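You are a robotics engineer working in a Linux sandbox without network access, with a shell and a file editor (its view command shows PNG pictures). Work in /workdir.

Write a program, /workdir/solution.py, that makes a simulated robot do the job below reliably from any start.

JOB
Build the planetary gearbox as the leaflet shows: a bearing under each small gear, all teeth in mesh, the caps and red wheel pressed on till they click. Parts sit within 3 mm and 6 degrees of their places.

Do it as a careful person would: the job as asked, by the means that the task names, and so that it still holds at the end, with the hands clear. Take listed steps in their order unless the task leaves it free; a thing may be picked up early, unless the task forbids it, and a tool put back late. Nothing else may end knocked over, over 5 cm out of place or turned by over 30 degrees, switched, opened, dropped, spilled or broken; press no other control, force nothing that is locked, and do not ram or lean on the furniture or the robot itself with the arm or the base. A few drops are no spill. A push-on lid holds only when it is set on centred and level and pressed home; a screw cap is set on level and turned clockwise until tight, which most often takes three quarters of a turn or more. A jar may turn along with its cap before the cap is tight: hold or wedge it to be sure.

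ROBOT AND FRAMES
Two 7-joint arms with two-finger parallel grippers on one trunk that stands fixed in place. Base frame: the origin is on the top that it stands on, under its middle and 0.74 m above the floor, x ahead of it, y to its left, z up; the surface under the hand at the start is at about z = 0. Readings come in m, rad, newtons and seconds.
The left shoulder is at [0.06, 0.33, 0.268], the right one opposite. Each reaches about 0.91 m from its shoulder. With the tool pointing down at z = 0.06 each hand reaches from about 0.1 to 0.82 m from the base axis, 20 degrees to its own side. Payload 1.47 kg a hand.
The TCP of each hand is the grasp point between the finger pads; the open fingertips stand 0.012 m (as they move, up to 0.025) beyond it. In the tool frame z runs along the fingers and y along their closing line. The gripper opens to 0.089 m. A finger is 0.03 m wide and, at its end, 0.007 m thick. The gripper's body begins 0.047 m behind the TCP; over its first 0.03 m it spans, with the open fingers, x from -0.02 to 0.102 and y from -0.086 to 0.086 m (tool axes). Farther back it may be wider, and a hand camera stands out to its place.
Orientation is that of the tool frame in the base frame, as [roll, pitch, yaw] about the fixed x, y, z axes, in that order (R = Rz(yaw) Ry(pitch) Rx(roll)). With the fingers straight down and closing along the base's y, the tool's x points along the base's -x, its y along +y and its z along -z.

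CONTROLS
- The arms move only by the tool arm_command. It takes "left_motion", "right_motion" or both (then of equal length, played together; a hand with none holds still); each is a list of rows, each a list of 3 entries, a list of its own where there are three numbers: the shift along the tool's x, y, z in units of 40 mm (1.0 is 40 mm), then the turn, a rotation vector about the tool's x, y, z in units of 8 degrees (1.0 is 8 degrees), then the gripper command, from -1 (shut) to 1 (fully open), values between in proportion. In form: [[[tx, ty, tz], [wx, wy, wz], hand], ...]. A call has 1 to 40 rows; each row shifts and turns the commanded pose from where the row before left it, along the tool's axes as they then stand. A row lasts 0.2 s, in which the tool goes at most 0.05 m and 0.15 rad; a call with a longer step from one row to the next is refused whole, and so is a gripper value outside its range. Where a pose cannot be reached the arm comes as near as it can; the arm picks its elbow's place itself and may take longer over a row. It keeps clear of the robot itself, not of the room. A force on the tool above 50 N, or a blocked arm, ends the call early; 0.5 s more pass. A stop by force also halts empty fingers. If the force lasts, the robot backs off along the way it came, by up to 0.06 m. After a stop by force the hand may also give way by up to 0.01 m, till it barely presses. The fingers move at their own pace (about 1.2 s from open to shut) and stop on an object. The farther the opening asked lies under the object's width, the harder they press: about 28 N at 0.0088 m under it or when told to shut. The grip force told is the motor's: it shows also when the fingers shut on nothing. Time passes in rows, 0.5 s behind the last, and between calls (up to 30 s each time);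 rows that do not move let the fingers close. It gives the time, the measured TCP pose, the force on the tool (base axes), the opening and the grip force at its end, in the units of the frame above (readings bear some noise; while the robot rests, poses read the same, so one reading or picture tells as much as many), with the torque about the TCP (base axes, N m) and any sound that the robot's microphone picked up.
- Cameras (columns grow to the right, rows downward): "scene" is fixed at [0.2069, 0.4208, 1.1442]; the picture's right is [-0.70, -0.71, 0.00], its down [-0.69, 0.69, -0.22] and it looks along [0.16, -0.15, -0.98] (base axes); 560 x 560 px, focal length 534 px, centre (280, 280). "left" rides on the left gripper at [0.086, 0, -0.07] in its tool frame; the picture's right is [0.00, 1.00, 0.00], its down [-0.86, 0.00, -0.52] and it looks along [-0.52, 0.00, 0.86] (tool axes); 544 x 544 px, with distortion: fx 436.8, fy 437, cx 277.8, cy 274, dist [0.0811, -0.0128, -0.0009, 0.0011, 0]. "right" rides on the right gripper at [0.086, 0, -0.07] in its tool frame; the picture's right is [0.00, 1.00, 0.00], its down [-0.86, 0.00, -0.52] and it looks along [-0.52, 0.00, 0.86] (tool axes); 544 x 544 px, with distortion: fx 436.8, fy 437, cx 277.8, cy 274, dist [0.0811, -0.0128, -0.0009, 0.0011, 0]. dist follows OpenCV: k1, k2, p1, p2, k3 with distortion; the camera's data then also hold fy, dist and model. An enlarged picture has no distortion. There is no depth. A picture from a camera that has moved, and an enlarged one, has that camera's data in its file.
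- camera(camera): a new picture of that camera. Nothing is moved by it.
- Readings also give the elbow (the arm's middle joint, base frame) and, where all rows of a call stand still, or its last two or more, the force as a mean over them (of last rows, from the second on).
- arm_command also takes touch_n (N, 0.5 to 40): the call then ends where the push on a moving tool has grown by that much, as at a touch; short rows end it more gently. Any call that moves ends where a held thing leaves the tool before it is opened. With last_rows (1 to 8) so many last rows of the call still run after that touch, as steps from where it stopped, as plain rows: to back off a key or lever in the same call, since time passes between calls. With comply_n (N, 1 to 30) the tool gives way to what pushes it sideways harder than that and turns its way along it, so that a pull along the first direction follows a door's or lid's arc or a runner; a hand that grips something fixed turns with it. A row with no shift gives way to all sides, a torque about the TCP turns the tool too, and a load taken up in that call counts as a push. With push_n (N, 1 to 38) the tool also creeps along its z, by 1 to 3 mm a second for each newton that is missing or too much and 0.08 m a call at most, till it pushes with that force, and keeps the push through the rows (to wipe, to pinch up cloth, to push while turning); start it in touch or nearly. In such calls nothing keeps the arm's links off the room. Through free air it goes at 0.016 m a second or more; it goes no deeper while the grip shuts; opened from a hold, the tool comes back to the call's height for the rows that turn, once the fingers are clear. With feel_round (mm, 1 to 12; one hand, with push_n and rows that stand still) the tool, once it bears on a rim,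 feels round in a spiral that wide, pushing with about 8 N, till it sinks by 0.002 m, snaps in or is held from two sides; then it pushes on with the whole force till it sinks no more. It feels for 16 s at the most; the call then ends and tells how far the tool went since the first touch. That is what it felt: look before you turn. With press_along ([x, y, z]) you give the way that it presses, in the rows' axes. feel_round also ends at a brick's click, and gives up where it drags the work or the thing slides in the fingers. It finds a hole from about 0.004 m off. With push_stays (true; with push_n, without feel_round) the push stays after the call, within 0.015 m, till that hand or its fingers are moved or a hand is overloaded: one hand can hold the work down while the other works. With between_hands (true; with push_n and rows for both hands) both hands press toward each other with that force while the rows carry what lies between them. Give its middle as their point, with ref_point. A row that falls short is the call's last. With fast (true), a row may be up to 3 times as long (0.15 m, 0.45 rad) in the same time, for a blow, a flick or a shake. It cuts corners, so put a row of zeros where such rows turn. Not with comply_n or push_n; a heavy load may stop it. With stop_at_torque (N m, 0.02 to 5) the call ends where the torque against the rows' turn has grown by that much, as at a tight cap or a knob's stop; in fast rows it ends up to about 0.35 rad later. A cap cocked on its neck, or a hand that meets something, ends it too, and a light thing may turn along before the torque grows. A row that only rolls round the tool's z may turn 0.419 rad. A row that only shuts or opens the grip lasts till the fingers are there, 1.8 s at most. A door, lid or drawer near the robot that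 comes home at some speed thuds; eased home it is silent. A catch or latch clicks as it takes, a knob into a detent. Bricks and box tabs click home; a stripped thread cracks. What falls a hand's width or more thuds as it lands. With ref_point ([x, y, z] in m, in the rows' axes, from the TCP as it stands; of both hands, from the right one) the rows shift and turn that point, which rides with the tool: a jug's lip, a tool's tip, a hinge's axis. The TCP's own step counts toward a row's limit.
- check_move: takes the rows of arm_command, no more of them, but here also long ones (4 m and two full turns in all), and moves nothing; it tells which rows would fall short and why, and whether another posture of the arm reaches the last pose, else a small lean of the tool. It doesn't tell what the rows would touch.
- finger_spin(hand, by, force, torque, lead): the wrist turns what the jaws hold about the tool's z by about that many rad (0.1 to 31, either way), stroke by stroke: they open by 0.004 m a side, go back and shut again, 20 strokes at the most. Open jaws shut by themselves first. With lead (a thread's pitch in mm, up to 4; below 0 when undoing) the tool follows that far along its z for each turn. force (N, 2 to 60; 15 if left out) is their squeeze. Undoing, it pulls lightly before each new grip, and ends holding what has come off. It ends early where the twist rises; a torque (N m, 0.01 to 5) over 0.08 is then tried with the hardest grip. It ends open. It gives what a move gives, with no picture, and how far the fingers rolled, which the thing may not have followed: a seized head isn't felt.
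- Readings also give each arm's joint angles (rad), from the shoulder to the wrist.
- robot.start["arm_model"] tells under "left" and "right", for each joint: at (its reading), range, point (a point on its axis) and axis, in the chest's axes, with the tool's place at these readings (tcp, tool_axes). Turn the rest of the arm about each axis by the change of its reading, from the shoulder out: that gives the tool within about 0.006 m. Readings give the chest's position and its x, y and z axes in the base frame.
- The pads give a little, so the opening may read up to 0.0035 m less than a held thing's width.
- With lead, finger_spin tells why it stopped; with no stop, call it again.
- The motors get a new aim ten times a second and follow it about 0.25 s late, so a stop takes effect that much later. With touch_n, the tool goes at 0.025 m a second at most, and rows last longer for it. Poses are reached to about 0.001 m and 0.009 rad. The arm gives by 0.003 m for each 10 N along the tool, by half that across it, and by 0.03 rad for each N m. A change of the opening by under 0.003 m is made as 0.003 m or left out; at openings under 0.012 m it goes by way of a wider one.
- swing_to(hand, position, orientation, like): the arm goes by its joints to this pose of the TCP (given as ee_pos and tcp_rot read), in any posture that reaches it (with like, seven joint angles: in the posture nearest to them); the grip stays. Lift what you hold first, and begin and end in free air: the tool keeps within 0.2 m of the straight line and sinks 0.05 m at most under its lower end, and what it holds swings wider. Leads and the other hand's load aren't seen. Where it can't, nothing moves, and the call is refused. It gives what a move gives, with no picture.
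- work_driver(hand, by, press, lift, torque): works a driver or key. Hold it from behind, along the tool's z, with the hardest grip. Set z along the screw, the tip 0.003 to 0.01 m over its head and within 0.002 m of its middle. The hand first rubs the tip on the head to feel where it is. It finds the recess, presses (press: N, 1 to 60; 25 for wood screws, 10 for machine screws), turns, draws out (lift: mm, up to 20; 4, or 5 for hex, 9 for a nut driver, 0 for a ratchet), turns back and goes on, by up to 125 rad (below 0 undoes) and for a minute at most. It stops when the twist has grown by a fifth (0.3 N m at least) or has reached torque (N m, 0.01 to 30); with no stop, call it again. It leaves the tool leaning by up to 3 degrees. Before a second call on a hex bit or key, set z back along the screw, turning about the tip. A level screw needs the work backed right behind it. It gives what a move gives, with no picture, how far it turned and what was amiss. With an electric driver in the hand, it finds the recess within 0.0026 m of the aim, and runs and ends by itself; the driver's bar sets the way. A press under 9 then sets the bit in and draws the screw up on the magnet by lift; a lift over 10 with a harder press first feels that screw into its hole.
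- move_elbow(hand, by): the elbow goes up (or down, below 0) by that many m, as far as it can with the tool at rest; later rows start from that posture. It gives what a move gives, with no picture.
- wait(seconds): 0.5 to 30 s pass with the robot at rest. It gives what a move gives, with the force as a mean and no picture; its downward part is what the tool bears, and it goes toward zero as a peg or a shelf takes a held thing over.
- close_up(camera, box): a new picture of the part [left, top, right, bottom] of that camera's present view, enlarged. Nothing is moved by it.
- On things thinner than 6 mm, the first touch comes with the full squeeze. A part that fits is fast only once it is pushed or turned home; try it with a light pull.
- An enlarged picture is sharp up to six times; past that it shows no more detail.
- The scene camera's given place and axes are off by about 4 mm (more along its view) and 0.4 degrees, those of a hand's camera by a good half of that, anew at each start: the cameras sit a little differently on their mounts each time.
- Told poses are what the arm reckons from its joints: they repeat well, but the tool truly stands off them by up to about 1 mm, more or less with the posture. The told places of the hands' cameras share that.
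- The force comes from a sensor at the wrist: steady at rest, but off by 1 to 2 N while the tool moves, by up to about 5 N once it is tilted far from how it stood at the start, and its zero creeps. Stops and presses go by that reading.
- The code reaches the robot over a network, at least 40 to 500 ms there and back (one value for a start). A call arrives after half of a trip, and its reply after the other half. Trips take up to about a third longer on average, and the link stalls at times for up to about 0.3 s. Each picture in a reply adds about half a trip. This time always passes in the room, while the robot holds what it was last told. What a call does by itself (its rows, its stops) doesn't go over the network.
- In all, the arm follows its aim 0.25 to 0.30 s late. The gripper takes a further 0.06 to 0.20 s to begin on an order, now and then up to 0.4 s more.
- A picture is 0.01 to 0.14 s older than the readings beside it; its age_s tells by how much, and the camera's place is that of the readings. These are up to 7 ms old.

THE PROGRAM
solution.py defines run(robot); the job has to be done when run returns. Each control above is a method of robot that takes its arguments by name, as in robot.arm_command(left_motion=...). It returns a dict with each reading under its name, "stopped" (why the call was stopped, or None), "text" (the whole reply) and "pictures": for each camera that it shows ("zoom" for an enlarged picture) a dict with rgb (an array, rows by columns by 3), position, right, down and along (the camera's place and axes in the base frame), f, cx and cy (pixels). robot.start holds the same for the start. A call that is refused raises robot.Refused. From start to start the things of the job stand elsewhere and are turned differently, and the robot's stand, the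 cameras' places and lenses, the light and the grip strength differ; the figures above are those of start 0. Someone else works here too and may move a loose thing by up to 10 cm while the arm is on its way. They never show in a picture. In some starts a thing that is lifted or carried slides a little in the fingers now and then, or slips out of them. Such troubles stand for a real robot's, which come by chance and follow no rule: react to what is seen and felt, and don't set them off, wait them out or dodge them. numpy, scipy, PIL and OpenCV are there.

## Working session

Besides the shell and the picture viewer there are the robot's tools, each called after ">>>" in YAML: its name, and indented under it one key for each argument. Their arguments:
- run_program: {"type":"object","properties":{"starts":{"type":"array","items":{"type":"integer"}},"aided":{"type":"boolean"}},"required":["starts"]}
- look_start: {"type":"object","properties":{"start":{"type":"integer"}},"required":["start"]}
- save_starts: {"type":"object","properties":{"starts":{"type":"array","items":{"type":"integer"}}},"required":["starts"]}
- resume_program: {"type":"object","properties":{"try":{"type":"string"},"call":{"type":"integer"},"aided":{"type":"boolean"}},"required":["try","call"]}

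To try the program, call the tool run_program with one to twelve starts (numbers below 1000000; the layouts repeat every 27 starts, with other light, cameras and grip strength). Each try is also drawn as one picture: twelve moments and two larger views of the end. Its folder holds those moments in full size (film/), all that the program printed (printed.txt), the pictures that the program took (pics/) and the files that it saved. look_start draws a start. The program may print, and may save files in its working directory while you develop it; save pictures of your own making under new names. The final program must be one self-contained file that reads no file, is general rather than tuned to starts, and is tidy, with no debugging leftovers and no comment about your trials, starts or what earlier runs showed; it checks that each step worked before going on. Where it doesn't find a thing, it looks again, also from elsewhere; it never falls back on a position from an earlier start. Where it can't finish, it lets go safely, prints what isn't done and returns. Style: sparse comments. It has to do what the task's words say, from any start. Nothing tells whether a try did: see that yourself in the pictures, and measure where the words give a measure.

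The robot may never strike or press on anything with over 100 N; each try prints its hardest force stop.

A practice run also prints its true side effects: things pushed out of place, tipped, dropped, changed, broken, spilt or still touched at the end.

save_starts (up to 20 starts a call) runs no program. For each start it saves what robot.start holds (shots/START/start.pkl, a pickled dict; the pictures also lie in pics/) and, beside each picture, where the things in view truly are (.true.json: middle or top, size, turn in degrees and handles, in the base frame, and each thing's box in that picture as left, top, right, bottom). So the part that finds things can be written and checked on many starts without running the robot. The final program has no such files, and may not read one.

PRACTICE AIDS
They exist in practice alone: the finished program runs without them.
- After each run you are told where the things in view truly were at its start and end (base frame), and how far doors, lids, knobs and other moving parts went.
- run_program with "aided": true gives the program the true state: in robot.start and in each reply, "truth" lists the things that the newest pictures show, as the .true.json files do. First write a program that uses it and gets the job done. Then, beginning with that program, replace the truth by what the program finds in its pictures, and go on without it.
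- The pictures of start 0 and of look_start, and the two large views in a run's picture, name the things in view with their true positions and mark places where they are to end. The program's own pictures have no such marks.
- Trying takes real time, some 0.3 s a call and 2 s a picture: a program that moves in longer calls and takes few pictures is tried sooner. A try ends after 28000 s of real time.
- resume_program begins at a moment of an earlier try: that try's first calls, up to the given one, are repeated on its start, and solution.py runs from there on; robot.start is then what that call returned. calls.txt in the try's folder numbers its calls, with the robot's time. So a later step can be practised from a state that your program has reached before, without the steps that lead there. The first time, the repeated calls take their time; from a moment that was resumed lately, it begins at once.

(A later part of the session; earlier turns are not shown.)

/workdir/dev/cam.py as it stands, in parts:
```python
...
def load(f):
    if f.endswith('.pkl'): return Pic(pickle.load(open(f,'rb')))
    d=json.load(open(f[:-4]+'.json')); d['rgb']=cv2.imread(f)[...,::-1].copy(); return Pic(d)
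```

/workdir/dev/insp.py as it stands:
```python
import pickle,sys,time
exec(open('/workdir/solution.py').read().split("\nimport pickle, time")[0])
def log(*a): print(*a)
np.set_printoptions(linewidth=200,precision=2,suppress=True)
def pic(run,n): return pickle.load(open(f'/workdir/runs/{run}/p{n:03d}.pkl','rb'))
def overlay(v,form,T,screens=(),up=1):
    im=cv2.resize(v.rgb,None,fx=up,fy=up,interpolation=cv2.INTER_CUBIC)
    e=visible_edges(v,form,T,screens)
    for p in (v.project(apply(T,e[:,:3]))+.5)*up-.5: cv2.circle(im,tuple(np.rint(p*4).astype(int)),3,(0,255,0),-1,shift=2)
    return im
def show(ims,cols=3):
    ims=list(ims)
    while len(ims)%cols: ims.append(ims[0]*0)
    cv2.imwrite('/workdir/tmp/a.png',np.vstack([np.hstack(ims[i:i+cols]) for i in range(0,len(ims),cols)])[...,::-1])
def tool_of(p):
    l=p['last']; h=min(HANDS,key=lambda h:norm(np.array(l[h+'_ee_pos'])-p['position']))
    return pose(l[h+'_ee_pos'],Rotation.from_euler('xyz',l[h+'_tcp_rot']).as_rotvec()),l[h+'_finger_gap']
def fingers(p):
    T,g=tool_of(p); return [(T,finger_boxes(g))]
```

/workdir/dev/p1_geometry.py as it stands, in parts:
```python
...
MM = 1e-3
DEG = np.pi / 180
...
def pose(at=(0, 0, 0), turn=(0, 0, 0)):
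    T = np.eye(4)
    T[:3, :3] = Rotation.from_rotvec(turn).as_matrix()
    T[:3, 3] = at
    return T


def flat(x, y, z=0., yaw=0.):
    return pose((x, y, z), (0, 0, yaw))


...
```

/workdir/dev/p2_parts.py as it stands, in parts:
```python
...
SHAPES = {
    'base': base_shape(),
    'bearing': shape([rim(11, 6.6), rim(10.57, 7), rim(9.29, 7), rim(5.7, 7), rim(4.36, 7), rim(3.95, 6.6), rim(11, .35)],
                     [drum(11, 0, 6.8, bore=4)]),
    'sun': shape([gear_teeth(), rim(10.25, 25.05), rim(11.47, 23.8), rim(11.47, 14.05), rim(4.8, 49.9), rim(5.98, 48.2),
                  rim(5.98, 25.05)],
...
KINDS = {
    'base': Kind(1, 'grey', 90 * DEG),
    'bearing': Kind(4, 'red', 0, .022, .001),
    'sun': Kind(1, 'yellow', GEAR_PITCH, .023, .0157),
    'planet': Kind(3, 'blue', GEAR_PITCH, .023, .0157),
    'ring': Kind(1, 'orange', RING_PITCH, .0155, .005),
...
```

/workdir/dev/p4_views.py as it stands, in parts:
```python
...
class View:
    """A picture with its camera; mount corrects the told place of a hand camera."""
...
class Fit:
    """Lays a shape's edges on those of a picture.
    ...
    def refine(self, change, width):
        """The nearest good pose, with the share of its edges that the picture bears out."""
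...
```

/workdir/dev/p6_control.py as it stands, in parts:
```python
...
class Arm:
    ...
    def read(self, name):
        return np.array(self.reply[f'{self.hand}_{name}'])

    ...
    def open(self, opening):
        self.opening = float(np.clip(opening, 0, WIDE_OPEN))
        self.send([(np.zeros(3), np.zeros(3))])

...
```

```bash
cd /workdir && grep -v wander runs/011_start22/log.txt | cut -c1-170 | sed -n 1,175p
```

```text
[33 67s p10] base [296.44,50.82,29.15] 94.35 0.75
[35 70s p11]   calib [295.59,50.23,7.82] 0.86
[37 74s p12]   calib [298.11,54.47,7.98] 0.92
[39 77s p13]   calib [294.47,58.36,7.51] 0.89
[41 80s p14]   calib [289.92,55.75,7.52] 0.84
[41 80s p14] calibrated right base 4 [2.66,-0.66,8.35,1.69,-0.31,-0.84,3.45,2.30,0.08,-1.03,-1.97,1.11] rms 7.14
[44 86s p15]   calib [291.15,54.92,2.62] 0.83
[46 90s p16]   calib [291.47,52.69,2.91] 0.85
[48 93s p17]   calib [293.62,52.52,3.19] 0.89
[50 97s p18]   calib [294.45,54.72,3.04] 0.89
[50 97s p18] calibrated left base 4 [0.00,-0.34,3.36,-1.76,0.35,0.21,0.09,1.18,0.04,0.83,-2.00,-4.66] rms 2.23
[50 97s p18] ---- bearing 0
[50 97s p18] plan left [351.23,247.35,15.40] False pitch 0.00
[54 102s p20] measured bearing [345.65,240.79,14.92] yaw -0.00 lean 0.11 q 0.94
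[56 107s p20] down None -1.09 [-0.20,0.00,0.40]
[57 108s p20] closed 21.60 27.70 [-0.30,-0.10,0.50]
[60 112s p21] base [0.19,-0.18,0.09] [0.37,-2.06,-0.43] q 0.93
[60 112s p21] in hand [-0.29,-0.19,-0.74] [0.11,-0.47,0.00] q 0.94
[62 115s p22] in hand [-0.04,-0.06,0.02] [0.16,0.21,0.00] q 0.86
[63 119s p22] lowered stopped in row 14  [0.08,-0.51,-0.63] [-0.70,-0.20,0.90]
[66 122s p23] seated [-0.20,0.03,-0.43] [0.12,-0.00,0.00] q 0.90
[66 122s p23] ---- bearing 0
[66 122s p23] plan left [362.03,277.56,15.40] False pitch 0.00
[70 126s p25] measured bearing [361.51,277.64,15.16] yaw 0.00 lean 0.11 q 0.93
[72 131s p25] down None 0.37 [-0.60,0.10,0.20]
[73 132s p25] closed 21.60 27.80 [-0.40,0.20,0.40]
[76 137s p26] base [-0.17,-0.02,0.29] [-1.20,0.46,0.77] q 0.90
[76 137s p26] in hand [-0.62,-0.33,0.58] [0.04,-0.57,0.00] q 0.92
[78 139s p27] in hand [0.09,-0.05,-0.04] [0.09,0.39,0.00] q 0.85
[79 144s p27] lowered stopped in row 15  [-0.04,-0.25,-0.85] [-0.40,0.10,0.60]
[82 147s p28] seated [-0.05,0.17,-0.80] [0.09,0.08,-0.00] q 0.92
[82 147s p28] ---- bearing 0
[82 147s p28] plan left [377.89,314.18,15.40] False pitch 0.00
[86 150s p30] measured bearing [377.55,314.22,14.99] yaw 0.00 lean 0.13 q 0.93
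[88 155s p30] down None -0.65 [-0.20,0.20,0.20]
[89 157s p30] closed 21.60 27.10 [-0.10,0.20,0.40]
[92 162s p31] base [-0.03,0.14,-0.44] [2.24,0.23,-0.24] q 0.87
[92 162s p31] in hand [-0.92,-0.39,-0.33] [0.08,-0.49,0.00] q 0.93
[94 165s p32] in hand [0.16,-0.01,-0.15] [0.08,0.38,0.00] q 0.87
[95 169s p32] lowered stopped in row 15  [0.44,-0.47,-0.55] [-0.30,-0.10,0.90]
[98 173s p33] seated [0.20,0.15,-0.31] [0.10,0.01,0.00] q 0.92
[98 173s p33] ---- bearing 0
[98 173s p33] plan left [393.67,350.94,15.40] False pitch 0.00
[102 177s p35] measured bearing [393.84,351.00,14.68] yaw -0.00 lean 0.06 q 0.95
[104 183s p35] down None 0.05 [-0.20,0.30,0.20]
[105 185s p35] closed 21.60 27.80 [-0.20,0.20,0.40]
[108 189s p36] base [0.21,0.47,-0.15] [-0.50,-0.23,-2.82] q 0.87
[108 189s p36] in hand [-1.03,-0.43,0.21] [0.09,-0.41,0.00] q 0.92
[110 192s p37] in hand [0.21,0.03,-0.19] [0.05,0.40,0.00] q 0.89
[111 196s p37] lowered stopped in row 15  [-0.03,-0.12,-0.41] [0.00,-0.10,1.00]
[114 199s p38] seated [-0.08,-0.52,-0.27] [0.06,-0.11,-0.00] q 0.88
[114 199s p38] ---- sun 0
[114 199s p38] plan left [369.68,448.01,24.95] False pitch 0.00
[119 204s p40] measured sun [367.95,448.94,24.60] yaw -15.81 lean 0.18 q 0.92
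[121 212s p40] down None 0.90 [-0.20,-0.10,0.20]
[122 214s p40] closed 22.80 27.60 [0.10,0.00,0.60]
[126 219s p41] base [0.32,-0.03,0.15] [0.31,0.00,7.63] q 0.93
[126 219s p41] in hand [-0.40,-0.37,1.25] [-0.13,0.12,0.36] q 0.83
[128 222s p42] in hand [0.23,-0.00,-0.16] [-0.04,0.05,-0.11] q 0.80
[129 227s p42] lowered stopped in row 15  [0.64,-0.13,-0.76] [-0.20,-0.10,0.90]
[132 230s p43] seated [-0.12,0.35,-0.30] [0.14,-0.11,0.20] q 0.92
[132 230s p43] ---- planet 0
[132 230s p43] plan left [473.72,353.77,12.40] False pitch 0.00
[137 237s p45] measured planet [472.52,354.31,12.18] yaw 7.80 lean 0.10 q 0.93
[139 243s p45] down None -0.02 [-0.20,0.20,0.30]
[140 244s p45] closed 22.10 28.40 [-0.10,0.30,0.50]
[143 250s p46] base [0.03,0.36,0.08] [-1.63,0.52,-0.22] q 0.92
[143 250s p46] in hand [-1.54,-0.51,1.21] [0.13,-0.94,-0.19] q 0.85
[145 253s p47] in hand [0.77,0.04,-0.65] [-0.05,0.31,-0.35] q 0.83
[146 257s p47] lowered None [0.84,-0.76,-1.40] [-1.40,0.20,6.90]
[149 261s p48] seated [0.40,-0.12,-0.69] [0.15,0.03,4.27] q 0.94
[149 261s p48] ---- planet 0
[149 261s p48] plan left [282.40,437.24,12.40] False pitch 0.00
[154 267s p50] measured planet [282.02,436.16,12.09] yaw -1.10 lean 0.15 q 0.91
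[156 273s p50] down None 0.06 [-0.10,0.00,0.70]
[157 275s p50] closed 22.80 27.90 [-0.20,0.20,0.80]
[161 281s p51] base [-0.28,-0.22,-0.21] [1.91,-0.22,-0.23] q 0.89
[161 281s p51] in hand [-1.00,-0.48,0.83] [0.12,-0.49,0.02] q 0.87
[163 285s p52] in hand [0.30,-0.04,-0.32] [0.03,-0.01,-0.02] q 0.87
[164 290s p52] lowered stopped in row 16  [0.66,-0.15,-0.99] [-0.10,0.10,0.70]
[167 293s p53] seated [0.02,0.59,-0.47] [0.09,0.01,0.11] q 0.91
[167 293s p53] ---- planet 0
[167 293s p53] plan right [261.60,333.62,12.40] False pitch 0.00
[173 304s p55] measured planet [260.52,323.52,12.42] yaw 4.56 lean 0.24 q 0.92
[175 310s p55] down None 0.03 [-0.10,-0.20,0.20]
[176 311s p55] closed 22.10 28.00 [0.00,-0.20,0.30]
[180 318s p56] base [0.15,-0.94,-0.02] [-1.51,-0.64,3.26] q 0.88
[180 318s p56] in hand [-1.95,-0.00,0.84] [-0.07,-0.42,0.23] q 0.86
[182 322s p57] in hand [0.47,0.11,-0.47] [-0.11,-0.09,-0.22] q 0.86
[183 325s p57] lowered stopped in row 15  [0.05,-0.15,3.64] [-0.30,-0.20,0.30]
[185 328s p58] JAM pushed [0.05,0.05,-1.26] [-1.40,-2.50,4.50] [-0.03,-0.01,-0.01]
[186 329s p58] JAM pushed [0.15,0.05,-1.26] [-1.40,-2.40,4.40] [-0.05,0.00,0.00]
[187 330s p58] JAM pushed [0.15,0.05,-1.26] [-1.40,-2.50,4.30] [-0.03,-0.01,0.00]
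[191 333s p60] seated [0.30,0.65,-0.47] [0.05,0.02,-1.42] q 0.92
[191 333s p60] ---- ring 0
[191 333s p60] plan right [84.10,168.47,8.00] False pitch 0.00
[196 339s p62] measured ring [85.24,162.25,8.12] yaw -0.63 lean 0.19 q 0.70
[198 345s p62] down None -0.07 [0.10,-0.40,0.30]
[199 346s p62] closed 16.10 28.20 [0.00,-0.10,0.40]
[203 352s p63] base [0.26,-0.16,0.31] [1.29,-2.63,1.18] q 0.83
[203 352s p63] in hand [-0.74,0.46,0.75] [-0.19,0.10,0.36] q 0.91
[205 355s p64] in hand [0.01,0.05,-0.19] [0.10,-0.04,-0.03] q 0.93
[206 359s p64] lowered stopped in row 18  [0.01,0.53,3.23] [-0.40,-0.60,2.00]
[208 362s p65] JAM pushed [0.41,0.93,3.03] [-0.20,-0.90,1.40] [0.06,0.16,0.04]
[209 365s p65] JAM pushed [0.21,0.43,2.83] [-0.20,-0.20,2.00] [0.02,0.17,0.00]
[210 367s p65] JAM pushed [0.31,0.93,2.93] [-0.20,-0.80,1.80] [0.04,0.17,0.05]
[214 370s p67] seated [0.38,-0.33,3.73] [1.50,1.20,-0.15] q 0.59
[214 370s p67] ---- spacer 0
[214 370s p67] plan right [139.13,-115.71,14.50] False pitch 0.00
[218 374s p69] measured spacer [136.66,-116.88,13.37] yaw -0.00 lean 0.32 q 0.84
[220 380s p69] down None 0.54 [0.00,0.00,0.40]
[221 382s p69] closed 0.00 22.70 [0.00,0.00,0.30]
[223 385s p69] TROUBLE the spacer is not between the fingers
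[223 385s p69] ---- spacer 1
[223 385s p69] plan right [136.66,-116.88,13.37] False pitch 0.32
[226 387s p70] TROUBLE the spacer is no longer there
[226 387s p70] ---- spacer 2
[226 387s p70] plan right [422.68,-243.62,14.50] False pitch 0.00
[230 391s p72] measured spacer [422.59,-241.52,13.23] yaw 0.00 lean 0.30 q 0.86
[232 397s p72] down None 0.78 [0.20,0.00,0.20]
[233 398s p72] closed 15.60 27.80 [0.10,-0.10,0.20]
[236 403s p73] base [-0.10,-0.23,-0.36] [-2.08,2.24,0.02] q 0.85
[236 403s p73] in hand [-1.81,0.23,2.37] [-0.12,2.03,0.00] q 0.89
[238 405s p74] in hand [0.31,-0.10,-0.14] [0.31,0.33,-0.00] q 0.68
[239 408s p74] lowered stopped in row 10  [0.21,0.15,46.46] [0.10,-0.10,0.10]
[242 420s p75] JAM pushed [1.01,-0.55,-0.94] [-2.80,-3.80,8.00] [-0.03,0.15,0.00]
[243 421s p75] JAM pushed [1.01,-0.55,-0.94] [-2.60,-3.80,8.00] [-0.03,0.17,0.01]
[244 422s p75] JAM pushed [1.01,-0.55,-0.94] [-2.60,-3.50,7.80] [-0.06,0.18,0.02]
[248 425s p77] seated [-0.15,-0.88,0.56] [-0.20,0.43,0.00] q 0.81
[248 425s p77] ---- spacer 0
[248 425s p77] plan left [251.51,-266.38,14.50] False pitch 0.00
[255 437s p79] measured spacer [248.79,-266.83,13.59] yaw 0.00 lean 0.06 q 0.84
[257 443s p79] down None -0.18 [0.10,0.30,0.60]
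[258 444s p79] closed 14.90 27.80 [-0.10,0.20,0.40]
[262 450s p80] base [0.05,1.28,0.05] [2.13,0.60,-9.96] q 0.82
[262 450s p80] in hand [-1.27,-0.29,1.67] [-0.15,1.28,0.00] q 0.80
[264 453s p81] in hand [0.26,-0.11,-0.34] [0.17,-0.61,-0.00] q 0.68
[265 462s p81] lowered stopped in row 40  [1.02,0.35,-0.45] [0.00,0.20,1.00]
[268 465s p82] seated [-0.47,-0.41,0.72] [0.43,0.06,0.00] q 0.79
[268 465s p82] ---- spacer 0
[268 465s p82] plan left [122.11,-59.97,14.50] False pitch 0.00
[272 469s p84] measured spacer [120.83,-59.69,13.55] yaw 0.00 lean 0.15 q 0.84
[274 475s p84] down None 0.66 [-0.10,0.10,0.40]
[275 476s p84] closed 15.60 28.20 [-0.20,0.10,0.40]
[278 480s p85] base [0.49,0.73,0.12] [0.02,-0.10,-5.03] q 0.92
[278 480s p85] in hand [-1.70,-0.58,2.24] [0.30,1.17,-0.00] q 0.88
[280 482s p86] in hand [0.12,0.20,0.01] [-0.59,0.13,0.00] q 0.72
[281 491s p86] lowered stopped in row 40  [-0.42,1.06,-0.78] [0.00,-0.10,0.80]
[284 495s p87] seated [0.63,-0.23,0.62] [0.35,0.07,-0.00] q 0.78
[284 495s p87] ---- spacer 0
[284 495s p87] plan right [80.00,-95.43,14.50] False pitch 0.00
[290 503s p89] measured spacer [79.50,-95.16,13.24] yaw -0.00 lean 0.36 q 0.84
[292 509s p89] down None 0.17 [-0.20,0.30,0.10]
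[293 510s p89] closed 15.10 28.40 [0.10,0.00,0.40]
[297 517s p90] base [-1.25,-1.47,0.05] [-1.67,1.09,8.58] q 0.88
[297 517s p90] in hand [-2.37,0.29,1.94] [-0.19,1.10,0.00] q 0.89
[299 519s p91] in hand [0.07,-0.23,0.06] [0.58,0.13,-0.00] q 0.71
[300 522s p91] lowered stopped in row 10  [0.08,0.29,46.97] [-0.20,-0.70,0.80]
[302 524s p92] JAM pushed [-0.12,0.19,46.67] [0.00,-0.20,0.00] [0.04,-0.01,0.00]
[303 527s p92] JAM pushed [0.08,-0.41,46.07] [-0.20,-0.70,0.30] [0.01,0.02,0.00]
[304 529s p92] JAM pushed [0.08,-0.11,46.17] [0.10,-0.20,0.10] [0.00,0.01,0.00]
[308 532s p94] seated [-0.48,0.31,0.66] [-0.08,0.23,-0.00] q 0.86
[308 532s p94] ---- cover 0
[308 532s p94] plan right [282.54,-139.60,12.00] False pitch 0.00
[312 536s p96] measured cover [280.56,-139.01,13.36] yaw 0.08 lean 0.18 q 0.99
[314 542s p96] down None 0.41 [0.10,-0.10,0.20]
[315 544s p96] closed 82.00 27.20 [0.10,-0.30,1.50]
[318 548s p97] base [0.38,-0.06,0.04] [0.07,-1.46,-0.33] q 0.86
[318 548s p97] in hand [-0.20,0.23,0.83] [-0.14,0.24,-0.04] q 0.95
[320 551s p98] in hand [0.01,-0.07,-0.07] [0.05,-0.01,0.01] q 0.97
[321 557s p98] lowered stopped in row 24  [0.04,0.09,1.24] [0.30,0.00,0.40]
[324 560s p99] seated [0.21,0.90,1.31] [0.09,-0.03,-0.11] q 0.97
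[324 560s p99] ---- cap 0
[324 560s p99] plan right [359.39,-324.57,7.90] False pitch 0.00
[328 566s p101] measured cap [361.27,-321.69,6.28] yaw -0.00 lean 0.20 q 0.87
```

```bash
cd /workdir && ls runs/011_start22 | grep -v "^p[0-9]" ; ls runs/004_start16 | tr '\n' ' ' | cut -c1-900; cat runs/011_start22/calls.txt | sed -n 60,75p | cut -c1-200
```

```text
calls.txt
film
film.png
log.txt
pics
printed.txt
solution.py
start.pkl
bal0.pkl bal1.pkl bal2.pkl base0.pkl base1.pkl base2.pkl calls.txt cov0.pkl cov1.pkl cov2.pkl film film.png loc0.pkl loc1.pkl pics pins0.pkl pins1.pkl pins2.pkl pins3.pkl pla0.pkl pla1.pkl pla2.pkl post0.pkl printed.txt rin0.pkl rin1.pkl rin2.pkl solution.py spa0.pkl spa1.pkl sun0.pkl sun1.pkl sun2.pkl whe0.pkl whe1.pkl 
60 112.2 s camera
61 114.8 s arm_command
62 114.9 s close_up
63 118.8 s arm_command
64 120.3 s arm_command
65 122.4 s arm_command
66 122.6 s close_up
67 124.2 s arm_command
68 126.0 s swing_to
69 126.2 s camera
70 126.6 s close_up
71 128.6 s arm_command
72 130.9 s arm_command
73 132.3 s arm_command
74 134.8 s arm_command
75 136.7 s swing_to
```

```bash
cd /workdir && grep -v wander runs/011_start22/log.txt | cut -c1-150 | sed -n 176,240p | grep -v "plan\|down\|closed"; cat > tmp/v1.py <<'E'
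exec(open('/workdir/dev/insp.py').read())
ims=[]
for n in (72,74,77,101,103,104):
    p=pic('011_start22',n); ims.append(cv2.resize(p['rgb'],(520,520))); print(n,p['rgb'].shape,p['f'])
show(ims)
E
python tmp/v1.py
```

```text
[335 580s p102] base [0.51,0.77,0.80] [5.62,2.35,-2.34] q 0.88
[335 580s p102] in hand [-2.48,0.04,2.60] [0.29,-1.18,0.00] q 0.92
[337 583s p103] in hand [0.67,-0.02,-0.56] [0.37,1.16,0.00] q 0.77
[338 586s p103] lowered stopped in row 11  [0.46,-0.46,7.97] [0.10,-1.50,1.30]
[339 590s p103] pushed stopped in row 17  [0.66,-0.46,-0.73] [0.30,-3.40,2.20] ["right joints allow a turn about the tool's z of", 'stopped in row 17 
[340 594s p103] pushed stopped in row 16  [0.06,0.64,-3.13] [0.10,-1.10,1.40] ["right joints allow a turn about the tool's z of", 'stopped in row 16 (
[341 598s p103] pushed stopped in row 18  [0.16,1.04,-3.23] [-0.10,-1.70,1.90] ["right joints allow a turn about the tool's z of", 'stopped in row 18 
[344 601s p104] seated [0.41,-0.84,0.76] [-0.20,-0.42,0.00] q 0.86
[344 601s p104] ---- cap 0
[349 608s p106] measured cap [472.73,-360.80,6.57] yaw -0.00 lean 0.29 q 0.87
[355 620s p107] base [0.59,-0.03,-0.77] [-4.81,-2.65,-9.00] q 0.88
[355 620s p107] in hand [-2.41,0.06,2.64] [0.31,1.64,-0.00] q 0.88
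[357 623s p108] in hand [0.45,-0.14,-0.64] [0.66,-1.50,-0.00] q 0.76
[358 626s p108] lowered stopped in row 10  [1.73,-0.66,10.22] [0.10,-0.20,0.60]
[359 629s p108] pushed stopped in row 14  [1.73,3.74,6.42] [0.20,-0.50,0.40] ["right joints allow a turn about the tool's z of", 'stopped in row 14 (r
[360 634s p108] pushed None [4.43,9.04,-2.38] [-1.20,-0.70,21.20] ["right joints allow a turn about the tool's z of"] ['clock: 633.7']
[361 636s p108] STOP arm_command stopped in row 8 (right hand): the force on the tool passed its limit at 50 N (the readings are from after the stop);
[361 636s p108] pushed stopped in row 8 ( [4.73,9.74,-1.98] [0.00,-0.70,1.80] ["right joints allow a turn about the tool's z of", 'stopped in row 8 (r
[364 640s p109] seated [0.17,0.01,-6.20] [-1.95,0.58,0.00] q 0.23
[364 640s p109] ---- cap 0
[368 645s p111] measured cap [424.88,-130.61,6.16] yaw 0.00 lean 0.21 q 0.86
[374 659s p112] base [-1.27,-0.38,0.92] [2.13,7.29,3.87] q 0.91
[374 659s p112] in hand [-1.62,0.07,1.88] [0.17,-1.19,0.00] q 0.92
[376 662s p113] in hand [0.61,-0.03,-0.57] [0.08,0.28,0.00] q 0.79
[377 665s p113] lowered stopped in row 11  [-0.40,0.40,8.24] [-0.10,-0.50,0.50]
[378 669s p113] pushed stopped in row 16  [-1.30,0.30,-0.36] [-2.20,-0.30,1.70] ["right joints allow a turn about the tool's z of", 'stopped in row 16
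[379 672s p113] pushed stopped in row 14  [-1.00,0.40,-2.06] [-2.40,-0.90,2.10] ['heard', "right joints allow a turn about the tool's z of", 'stopped 
[380 676s p113] pushed stopped in row 17  [-0.20,0.20,-2.46] [-3.10,-1.30,3.00] ["right joints allow a turn about the tool's z of", 'stopped in row 17
[383 680s p114] seated [-0.91,-0.71,-0.54] [-0.35,0.30,-0.00] q 0.88
[383 680s p114] ---- cap 0
[387 684s p116] measured cap [49.12,-110.73,5.99] yaw 0.00 lean 0.12 q 0.86
[394 698s p117] base [0.82,-2.21,0.34] [-11.13,-4.35,10.56] q 0.89
[394 698s p117] in hand [-1.02,0.01,2.15] [0.38,-0.31,0.00] q 0.86
[396 700s p118] in hand [0.67,0.01,-0.81] [-0.11,-0.53,-0.00] q 0.74
[397 704s p118] lowered stopped in row 12  [0.64,1.02,8.45] [0.20,-0.10,0.70]
[398 708s p118] pushed stopped in row 20  [2.44,4.92,1.45] [0.40,-0.20,0.10] ["right joints allow a turn about the tool's z of", 'stopped in row 20 (r
[399 713s p118] pushed stopped in row 21  [4.04,8.32,-2.65] [0.10,-0.80,1.40] ["right joints allow a turn about the tool's z of", 'stopped in row 21 (
[400 718s p118] pushed stopped in row 21  [4.34,9.72,-2.65] [0.30,-1.20,2.40] ["right joints allow a turn about the tool's z of", 'stopped in row 21 (
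[403 721s p119] seated [-0.03,0.13,-2.57] [1.76,1.02,0.01] q 0.26
[403 721s p119] ---- wheel 0
[407 725s p121] measured wheel [362.51,-256.61,7.75] yaw -11.19 lean 0.13 q 0.94
[413 737s p122] base [0.17,1.02,-1.40] [8.80,-3.00,-2.51] q 0.92
[413 737s p122] in hand [-0.52,0.03,0.37] [0.18,0.18,-0.09] q 0.90
[415 740s p123] in hand [0.19,0.02,-0.20] [-0.01,-0.01,-0.03] q 0.90
[416 744s p123] lowered stopped in row 16  [0.22,0.46,5.49] [0.10,-0.80,0.60]
[417 746s p123] pushed stopped in row 10  [0.32,0.96,5.29] [0.00,-0.60,0.70] ["right joints allow a turn about the tool's z of", 'stopped in row 10 (r
[418 751s p123] pushed stopped in row 18  [0.82,1.16,1.59] [0.10,0.10,1.20] ["right joints allow a turn about the tool's z of", 'stopped in row 18 (ri
[419 755s p123] pushed stopped in row 19  [0.62,1.86,-0.31] [-1.00,0.80,1.80] ['heard', "right joints allow a turn about the tool's z of", 'stopped in
[422 758s p124] seated [-0.82,-0.72,3.98] [0.02,-0.13,4.76] q 0.92
[422 758s p124] end 1340
72 (544, 544, 3) 2143.0
74 (544, 544, 3) 1426.6
77 (544, 544, 3) 2144.5
101 (544, 544, 3) 2583.4
103 (544, 544, 3) 1831.8
104 (544, 544, 3) 2530.6
```

View /workdir/tmp/a.png

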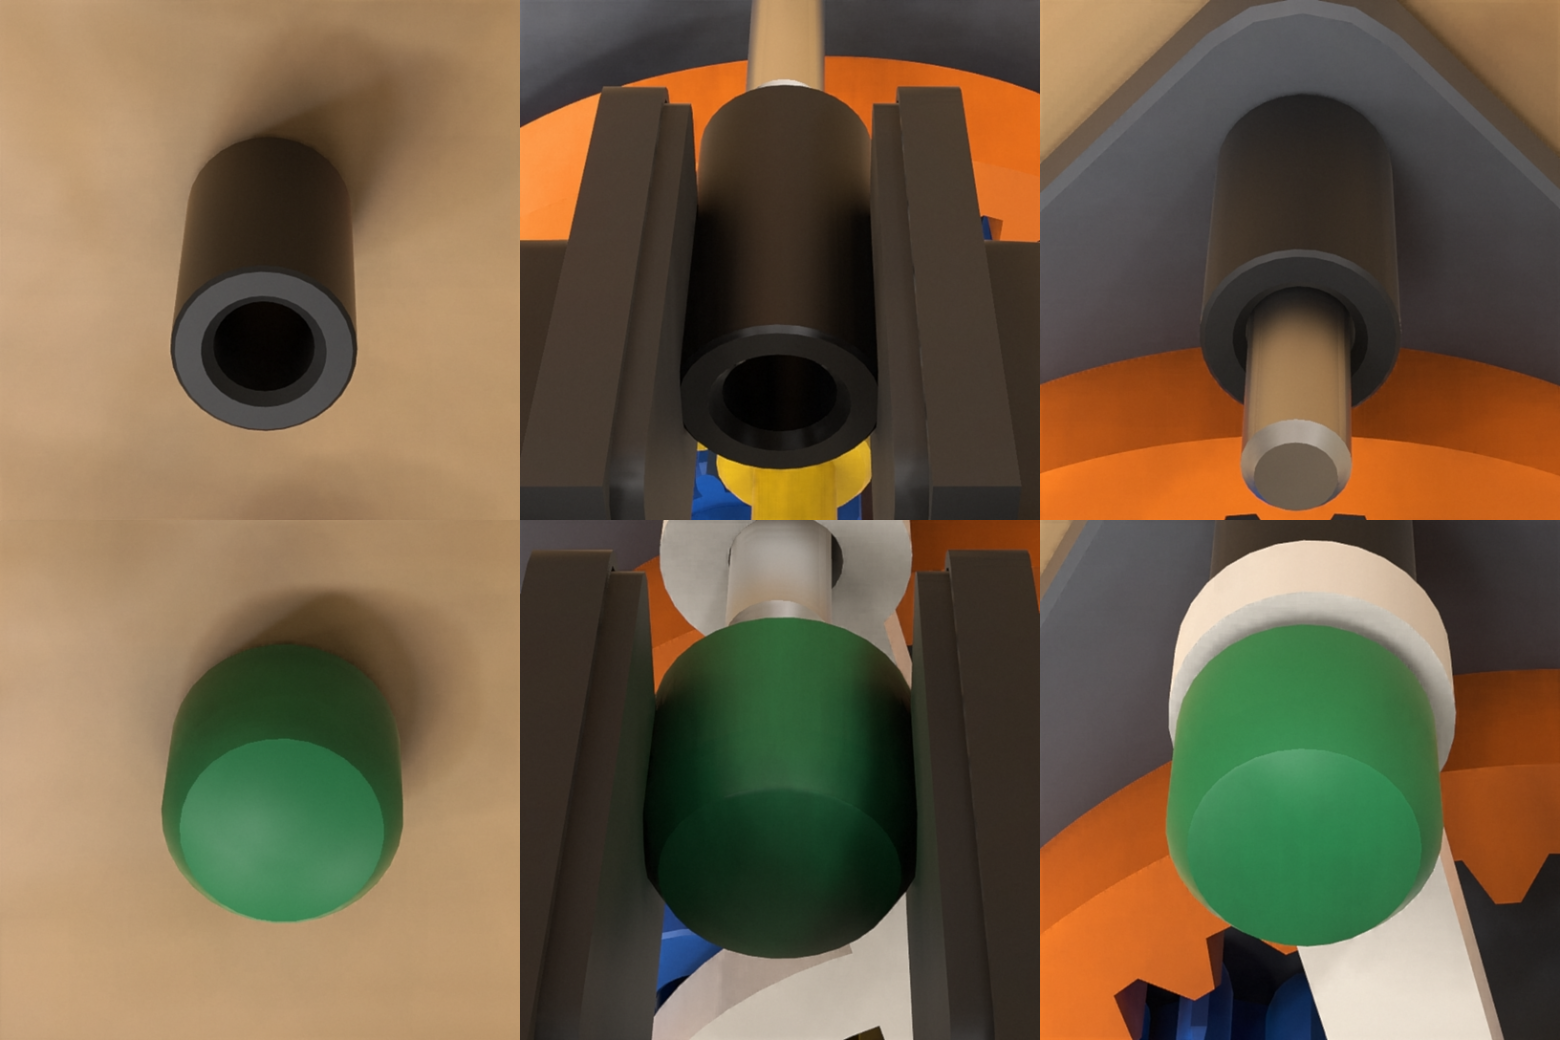

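```bash
cd /workdir && cat > tmp/ds.py <<'E'
exec(open('/workdir/dev/insp.py').read())
import re,ast
def dataset(run):
    out=[];mounts={};hand=None;kind=None;stage=0
    start=pickle.load(open(f'/workdir/runs/{run}/start.pkl','rb'))
    for l in open(f'/workdir/runs/{run}/log.txt'):
        m=re.match(r'\[(\d+) \d+s p(\d+)\] (.*)',l)
        if not m: continue
        n=int(m[2]); w=m[3].split()
        if w[0]=='calibrated': x=np.array(ast.literal_eval(w[4]))*MM; mounts[w[1]]=pose(x[:3],x[3:6])
        if w[0]=='plan': hand=w[1]
        if w[0]=='measured':
            kind=w[1]; c=np.array(ast.literal_eval(w[2]))*MM; T=flat(*c[:2],{'bearing':.012,'cover':.01}.get(kind,0),float(w[4])*DEG); stage=0
            out.append(dict(run=run,n=n,kind=kind,phase='table',hand=hand,mount=mounts[hand],T=T))
        if w[0]=='in':
            out.append(dict(run=run,n=n,kind=kind,phase=('wide','hand')[min(stage,1)],hand=hand,mount=mounts[hand],T=T)); stage+=1
        if w[0]=='seated': out.append(dict(run=run,n=n,kind=kind,phase='seated',hand=hand,mount=mounts[hand],T=T))
    return out
DS=[d for r in ('011_start22','011_start21','011_start13','010_start22') for d in dataset(r)]
E
cat > tmp/t1.py <<'E'
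exec(open('/workdir/tmp/ds.py').read())
import collections
res=collections.defaultdict(list)
for d in DS:
    if d['phase']!='table' or d['kind'] in('ring','cover'): continue
    row=[]
    for g in (.5,1,2.2):
        View.tones=lambda s,blur,g=g: cv2.GaussianBlur(((s.rgb.astype(np.float32)+4)/128)**g*5.66/g,(0,0),blur)
        for n in (d['n'],d['n']-1):
            p=pic(d['run'],n); v=View(p,d['mount'])
            f=Fit(v,SHAPES[d['kind']],d['T'],(.01,.01,.01,.002,.002,.1 if KINDS[d['kind']].pitch else 1e-6))
            q,c=f.refine(np.zeros(6),.3*MM); row.append(c[2]/MM)
    res[d['kind']].append(row)
for k,r in res.items(): print(k,len(r),'mean',np.mean(r,0),'sd',np.std(r,0))
E
python tmp/t1.py
```

```text
Traceback (most recent call last):
  File "/workdir/tmp/t1.py", line 1, in <module>
    exec(open('/workdir/tmp/ds.py').read())
    ~~~~^^^^^^^^^^^^^^^^^^^^^^^^^^^^^^^^^^^
  File "<string>", line 19, in <module>
  File "<string>", line 14, in dataset
KeyError: 'right'
```

```bash
cd /workdir && grep calibrated runs/01*/log.txt | cut -c1-190; sed -i "s/mount=mounts\[hand\]/mount=mounts.get(hand)/g; s/for d in dataset(r)\]/for d in dataset(r) if d['mount'] is not None]/" tmp/ds.py; python tmp/t1.py
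```

```text
runs/010_start22/log.txt:[52 93s p19] calibrated left base 4 [0.06,1.28,0.92,-1.91,0.45,0.27,1.03,-2.02,0.01,-0.45,-1.71,-0.21] rms 3.91
runs/011_start13/log.txt:[44 114s p16] calibrated right base 4 [-0.08,-0.90,-1.21,0.71,-0.27,-0.16,0.14,1.66,0.01,-0.79,-0.21,-0.04] rms 2.87
runs/011_start13/log.txt:[53 133s p20] calibrated left base 4 [0.22,0.94,6.20,0.22,0.23,0.08,-1.10,-0.13,0.03,-1.31,0.67,0.68] rms 1.93
runs/011_start21/log.txt:[18 57s p8] calibrated left base 4 [0.93,0.69,-3.29,-0.22,-0.78,-0.70,-1.12,-0.63,-0.04,0.94,-0.71,0.20] rms 2.25
runs/011_start21/log.txt:[28 79s p12] calibrated right base 4 [0.14,-2.05,-0.10,-1.35,-0.16,-0.18,0.43,0.10,0.04,0.21,0.07,3.58] rms 1.07
runs/011_start22/log.txt:[41 80s p14] calibrated right base 4 [2.66,-0.66,8.35,1.69,-0.31,-0.84,3.45,2.30,0.08,-1.03,-1.97,1.11] rms 7.14
runs/011_start22/log.txt:[50 97s p18] calibrated left base 4 [0.00,-0.34,3.36,-1.76,0.35,0.21,0.09,1.18,0.04,0.83,-2.00,-4.66] rms 2.23
bearing 16 mean [-0.8   0.63 -0.81  0.68 -0.62  0.73] sd [0.75 1.19 0.73 1.19 0.27 1.17]
sun 4 mean [0.44 0.52 0.55 0.66 0.52 0.49] sd [1.16 1.1  1.21 1.16 1.2  1.24]
planet 11 mean [ 0.13  0.24  0.2   0.25  0.39 -0.18] sd [0.61 1.17 0.7  1.14 1.11 1.14]
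spacer 9 mean [-1.02 -5.33 -1.77 -4.21 -1.62 -2.03] sd [1.07 1.62 0.34 1.18 0.2  0.4 ]
cap 8 mean [-1.52 -3.95 -2.   -2.89 -1.9  -0.79] sd [0.71 0.93 0.54 0.61 0.2  0.19]
wheel 2 mean [-1.46 -2.   -1.36 -1.49 -1.19 -0.91] sd [0.13 0.4  0.07 0.1  0.08 0.28]
```

```bash
cd /workdir && python - <<'E'
import json,glob
seen={}
for f in sorted(glob.glob('shots/*/pics/*scene.true.json')+glob.glob('shots/*/*scene.true.json'))[:27]:
    d=json.load(open(f))
    for t in (d if isinstance(d,list) else d.get('things',d.get('truth'))):
        k=t['name'].rstrip('0123456789 _')
        seen.setdefault(k,[]).append(t)
for k,v in seen.items(): print(k,len(v),{a:b for a,b in v[0].items() if a not in('box','name')})
E
cat > tmp/v1.py <<'E'
exec(open('/workdir/dev/insp.py').read())
ims=[]
for n in 'pins0 pins2 post0 whe0 bal0 pla0'.split():
    p=pickle.load(open(f'runs/004_start16/{n}.pkl','rb')); ims.append(cv2.resize(p['rgb'],(520,520)))
show(ims)
E
python tmp/v1.py
```

```text
gearbox base 27 {'centre': [0.341, 0.208, 0.03], 'size': [0.15, 0.15, 0.06], 'yaw': 139.0, 'tilt': 0, 'foot_top_z': [0.0, 0.06]}
ball bearing 108 {'centre': [0.598, 0.351, 0.016], 'size': [0.022, 0.022, 0.007], 'yaw': -103.0, 'tilt': 0, 'foot_top_z': [0.012, 0.019]}
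sun gear 27 {'centre': [0.556, 0.444, 0.025], 'size': [0.041, 0.041, 0.05], 'yaw': -54.0, 'tilt': 0, 'foot_top_z': [0.0, 0.05]}
planet gear 78 {'centre': [0.812, 0.462, 0.013], 'size': [0.041, 0.041, 0.025], 'yaw': -166.0, 'tilt': 0, 'foot_top_z': [0.0, 0.025]}
ring gear 27 {'centre': [0.375, 0.464, 0.008], 'size': [0.132, 0.132, 0.016], 'yaw': 51.0, 'tilt': 0, 'foot_top_z': [0.0, 0.016]}
spacer 100 {'centre': [0.16, 0.136, 0.015], 'size': [0.016, 0.016, 0.029], 'yaw': 133.0, 'tilt': 0, 'foot_top_z': [0.0, 0.029]}
cover frame 27 {'centre': [0.243, 0.062, 0.014], 'size': [0.14, 0.14, 0.008], 'yaw': -131.0, 'tilt': 0, 'foot_top_z': [0.01, 0.018]}
locking cap 38 {'centre': [0.091, 0.057, 0.008], 'size': [0.018, 0.018, 0.016], 'yaw': 145.0, 'tilt': 0, 'foot_top_z': [0.0, 0.016]}
```

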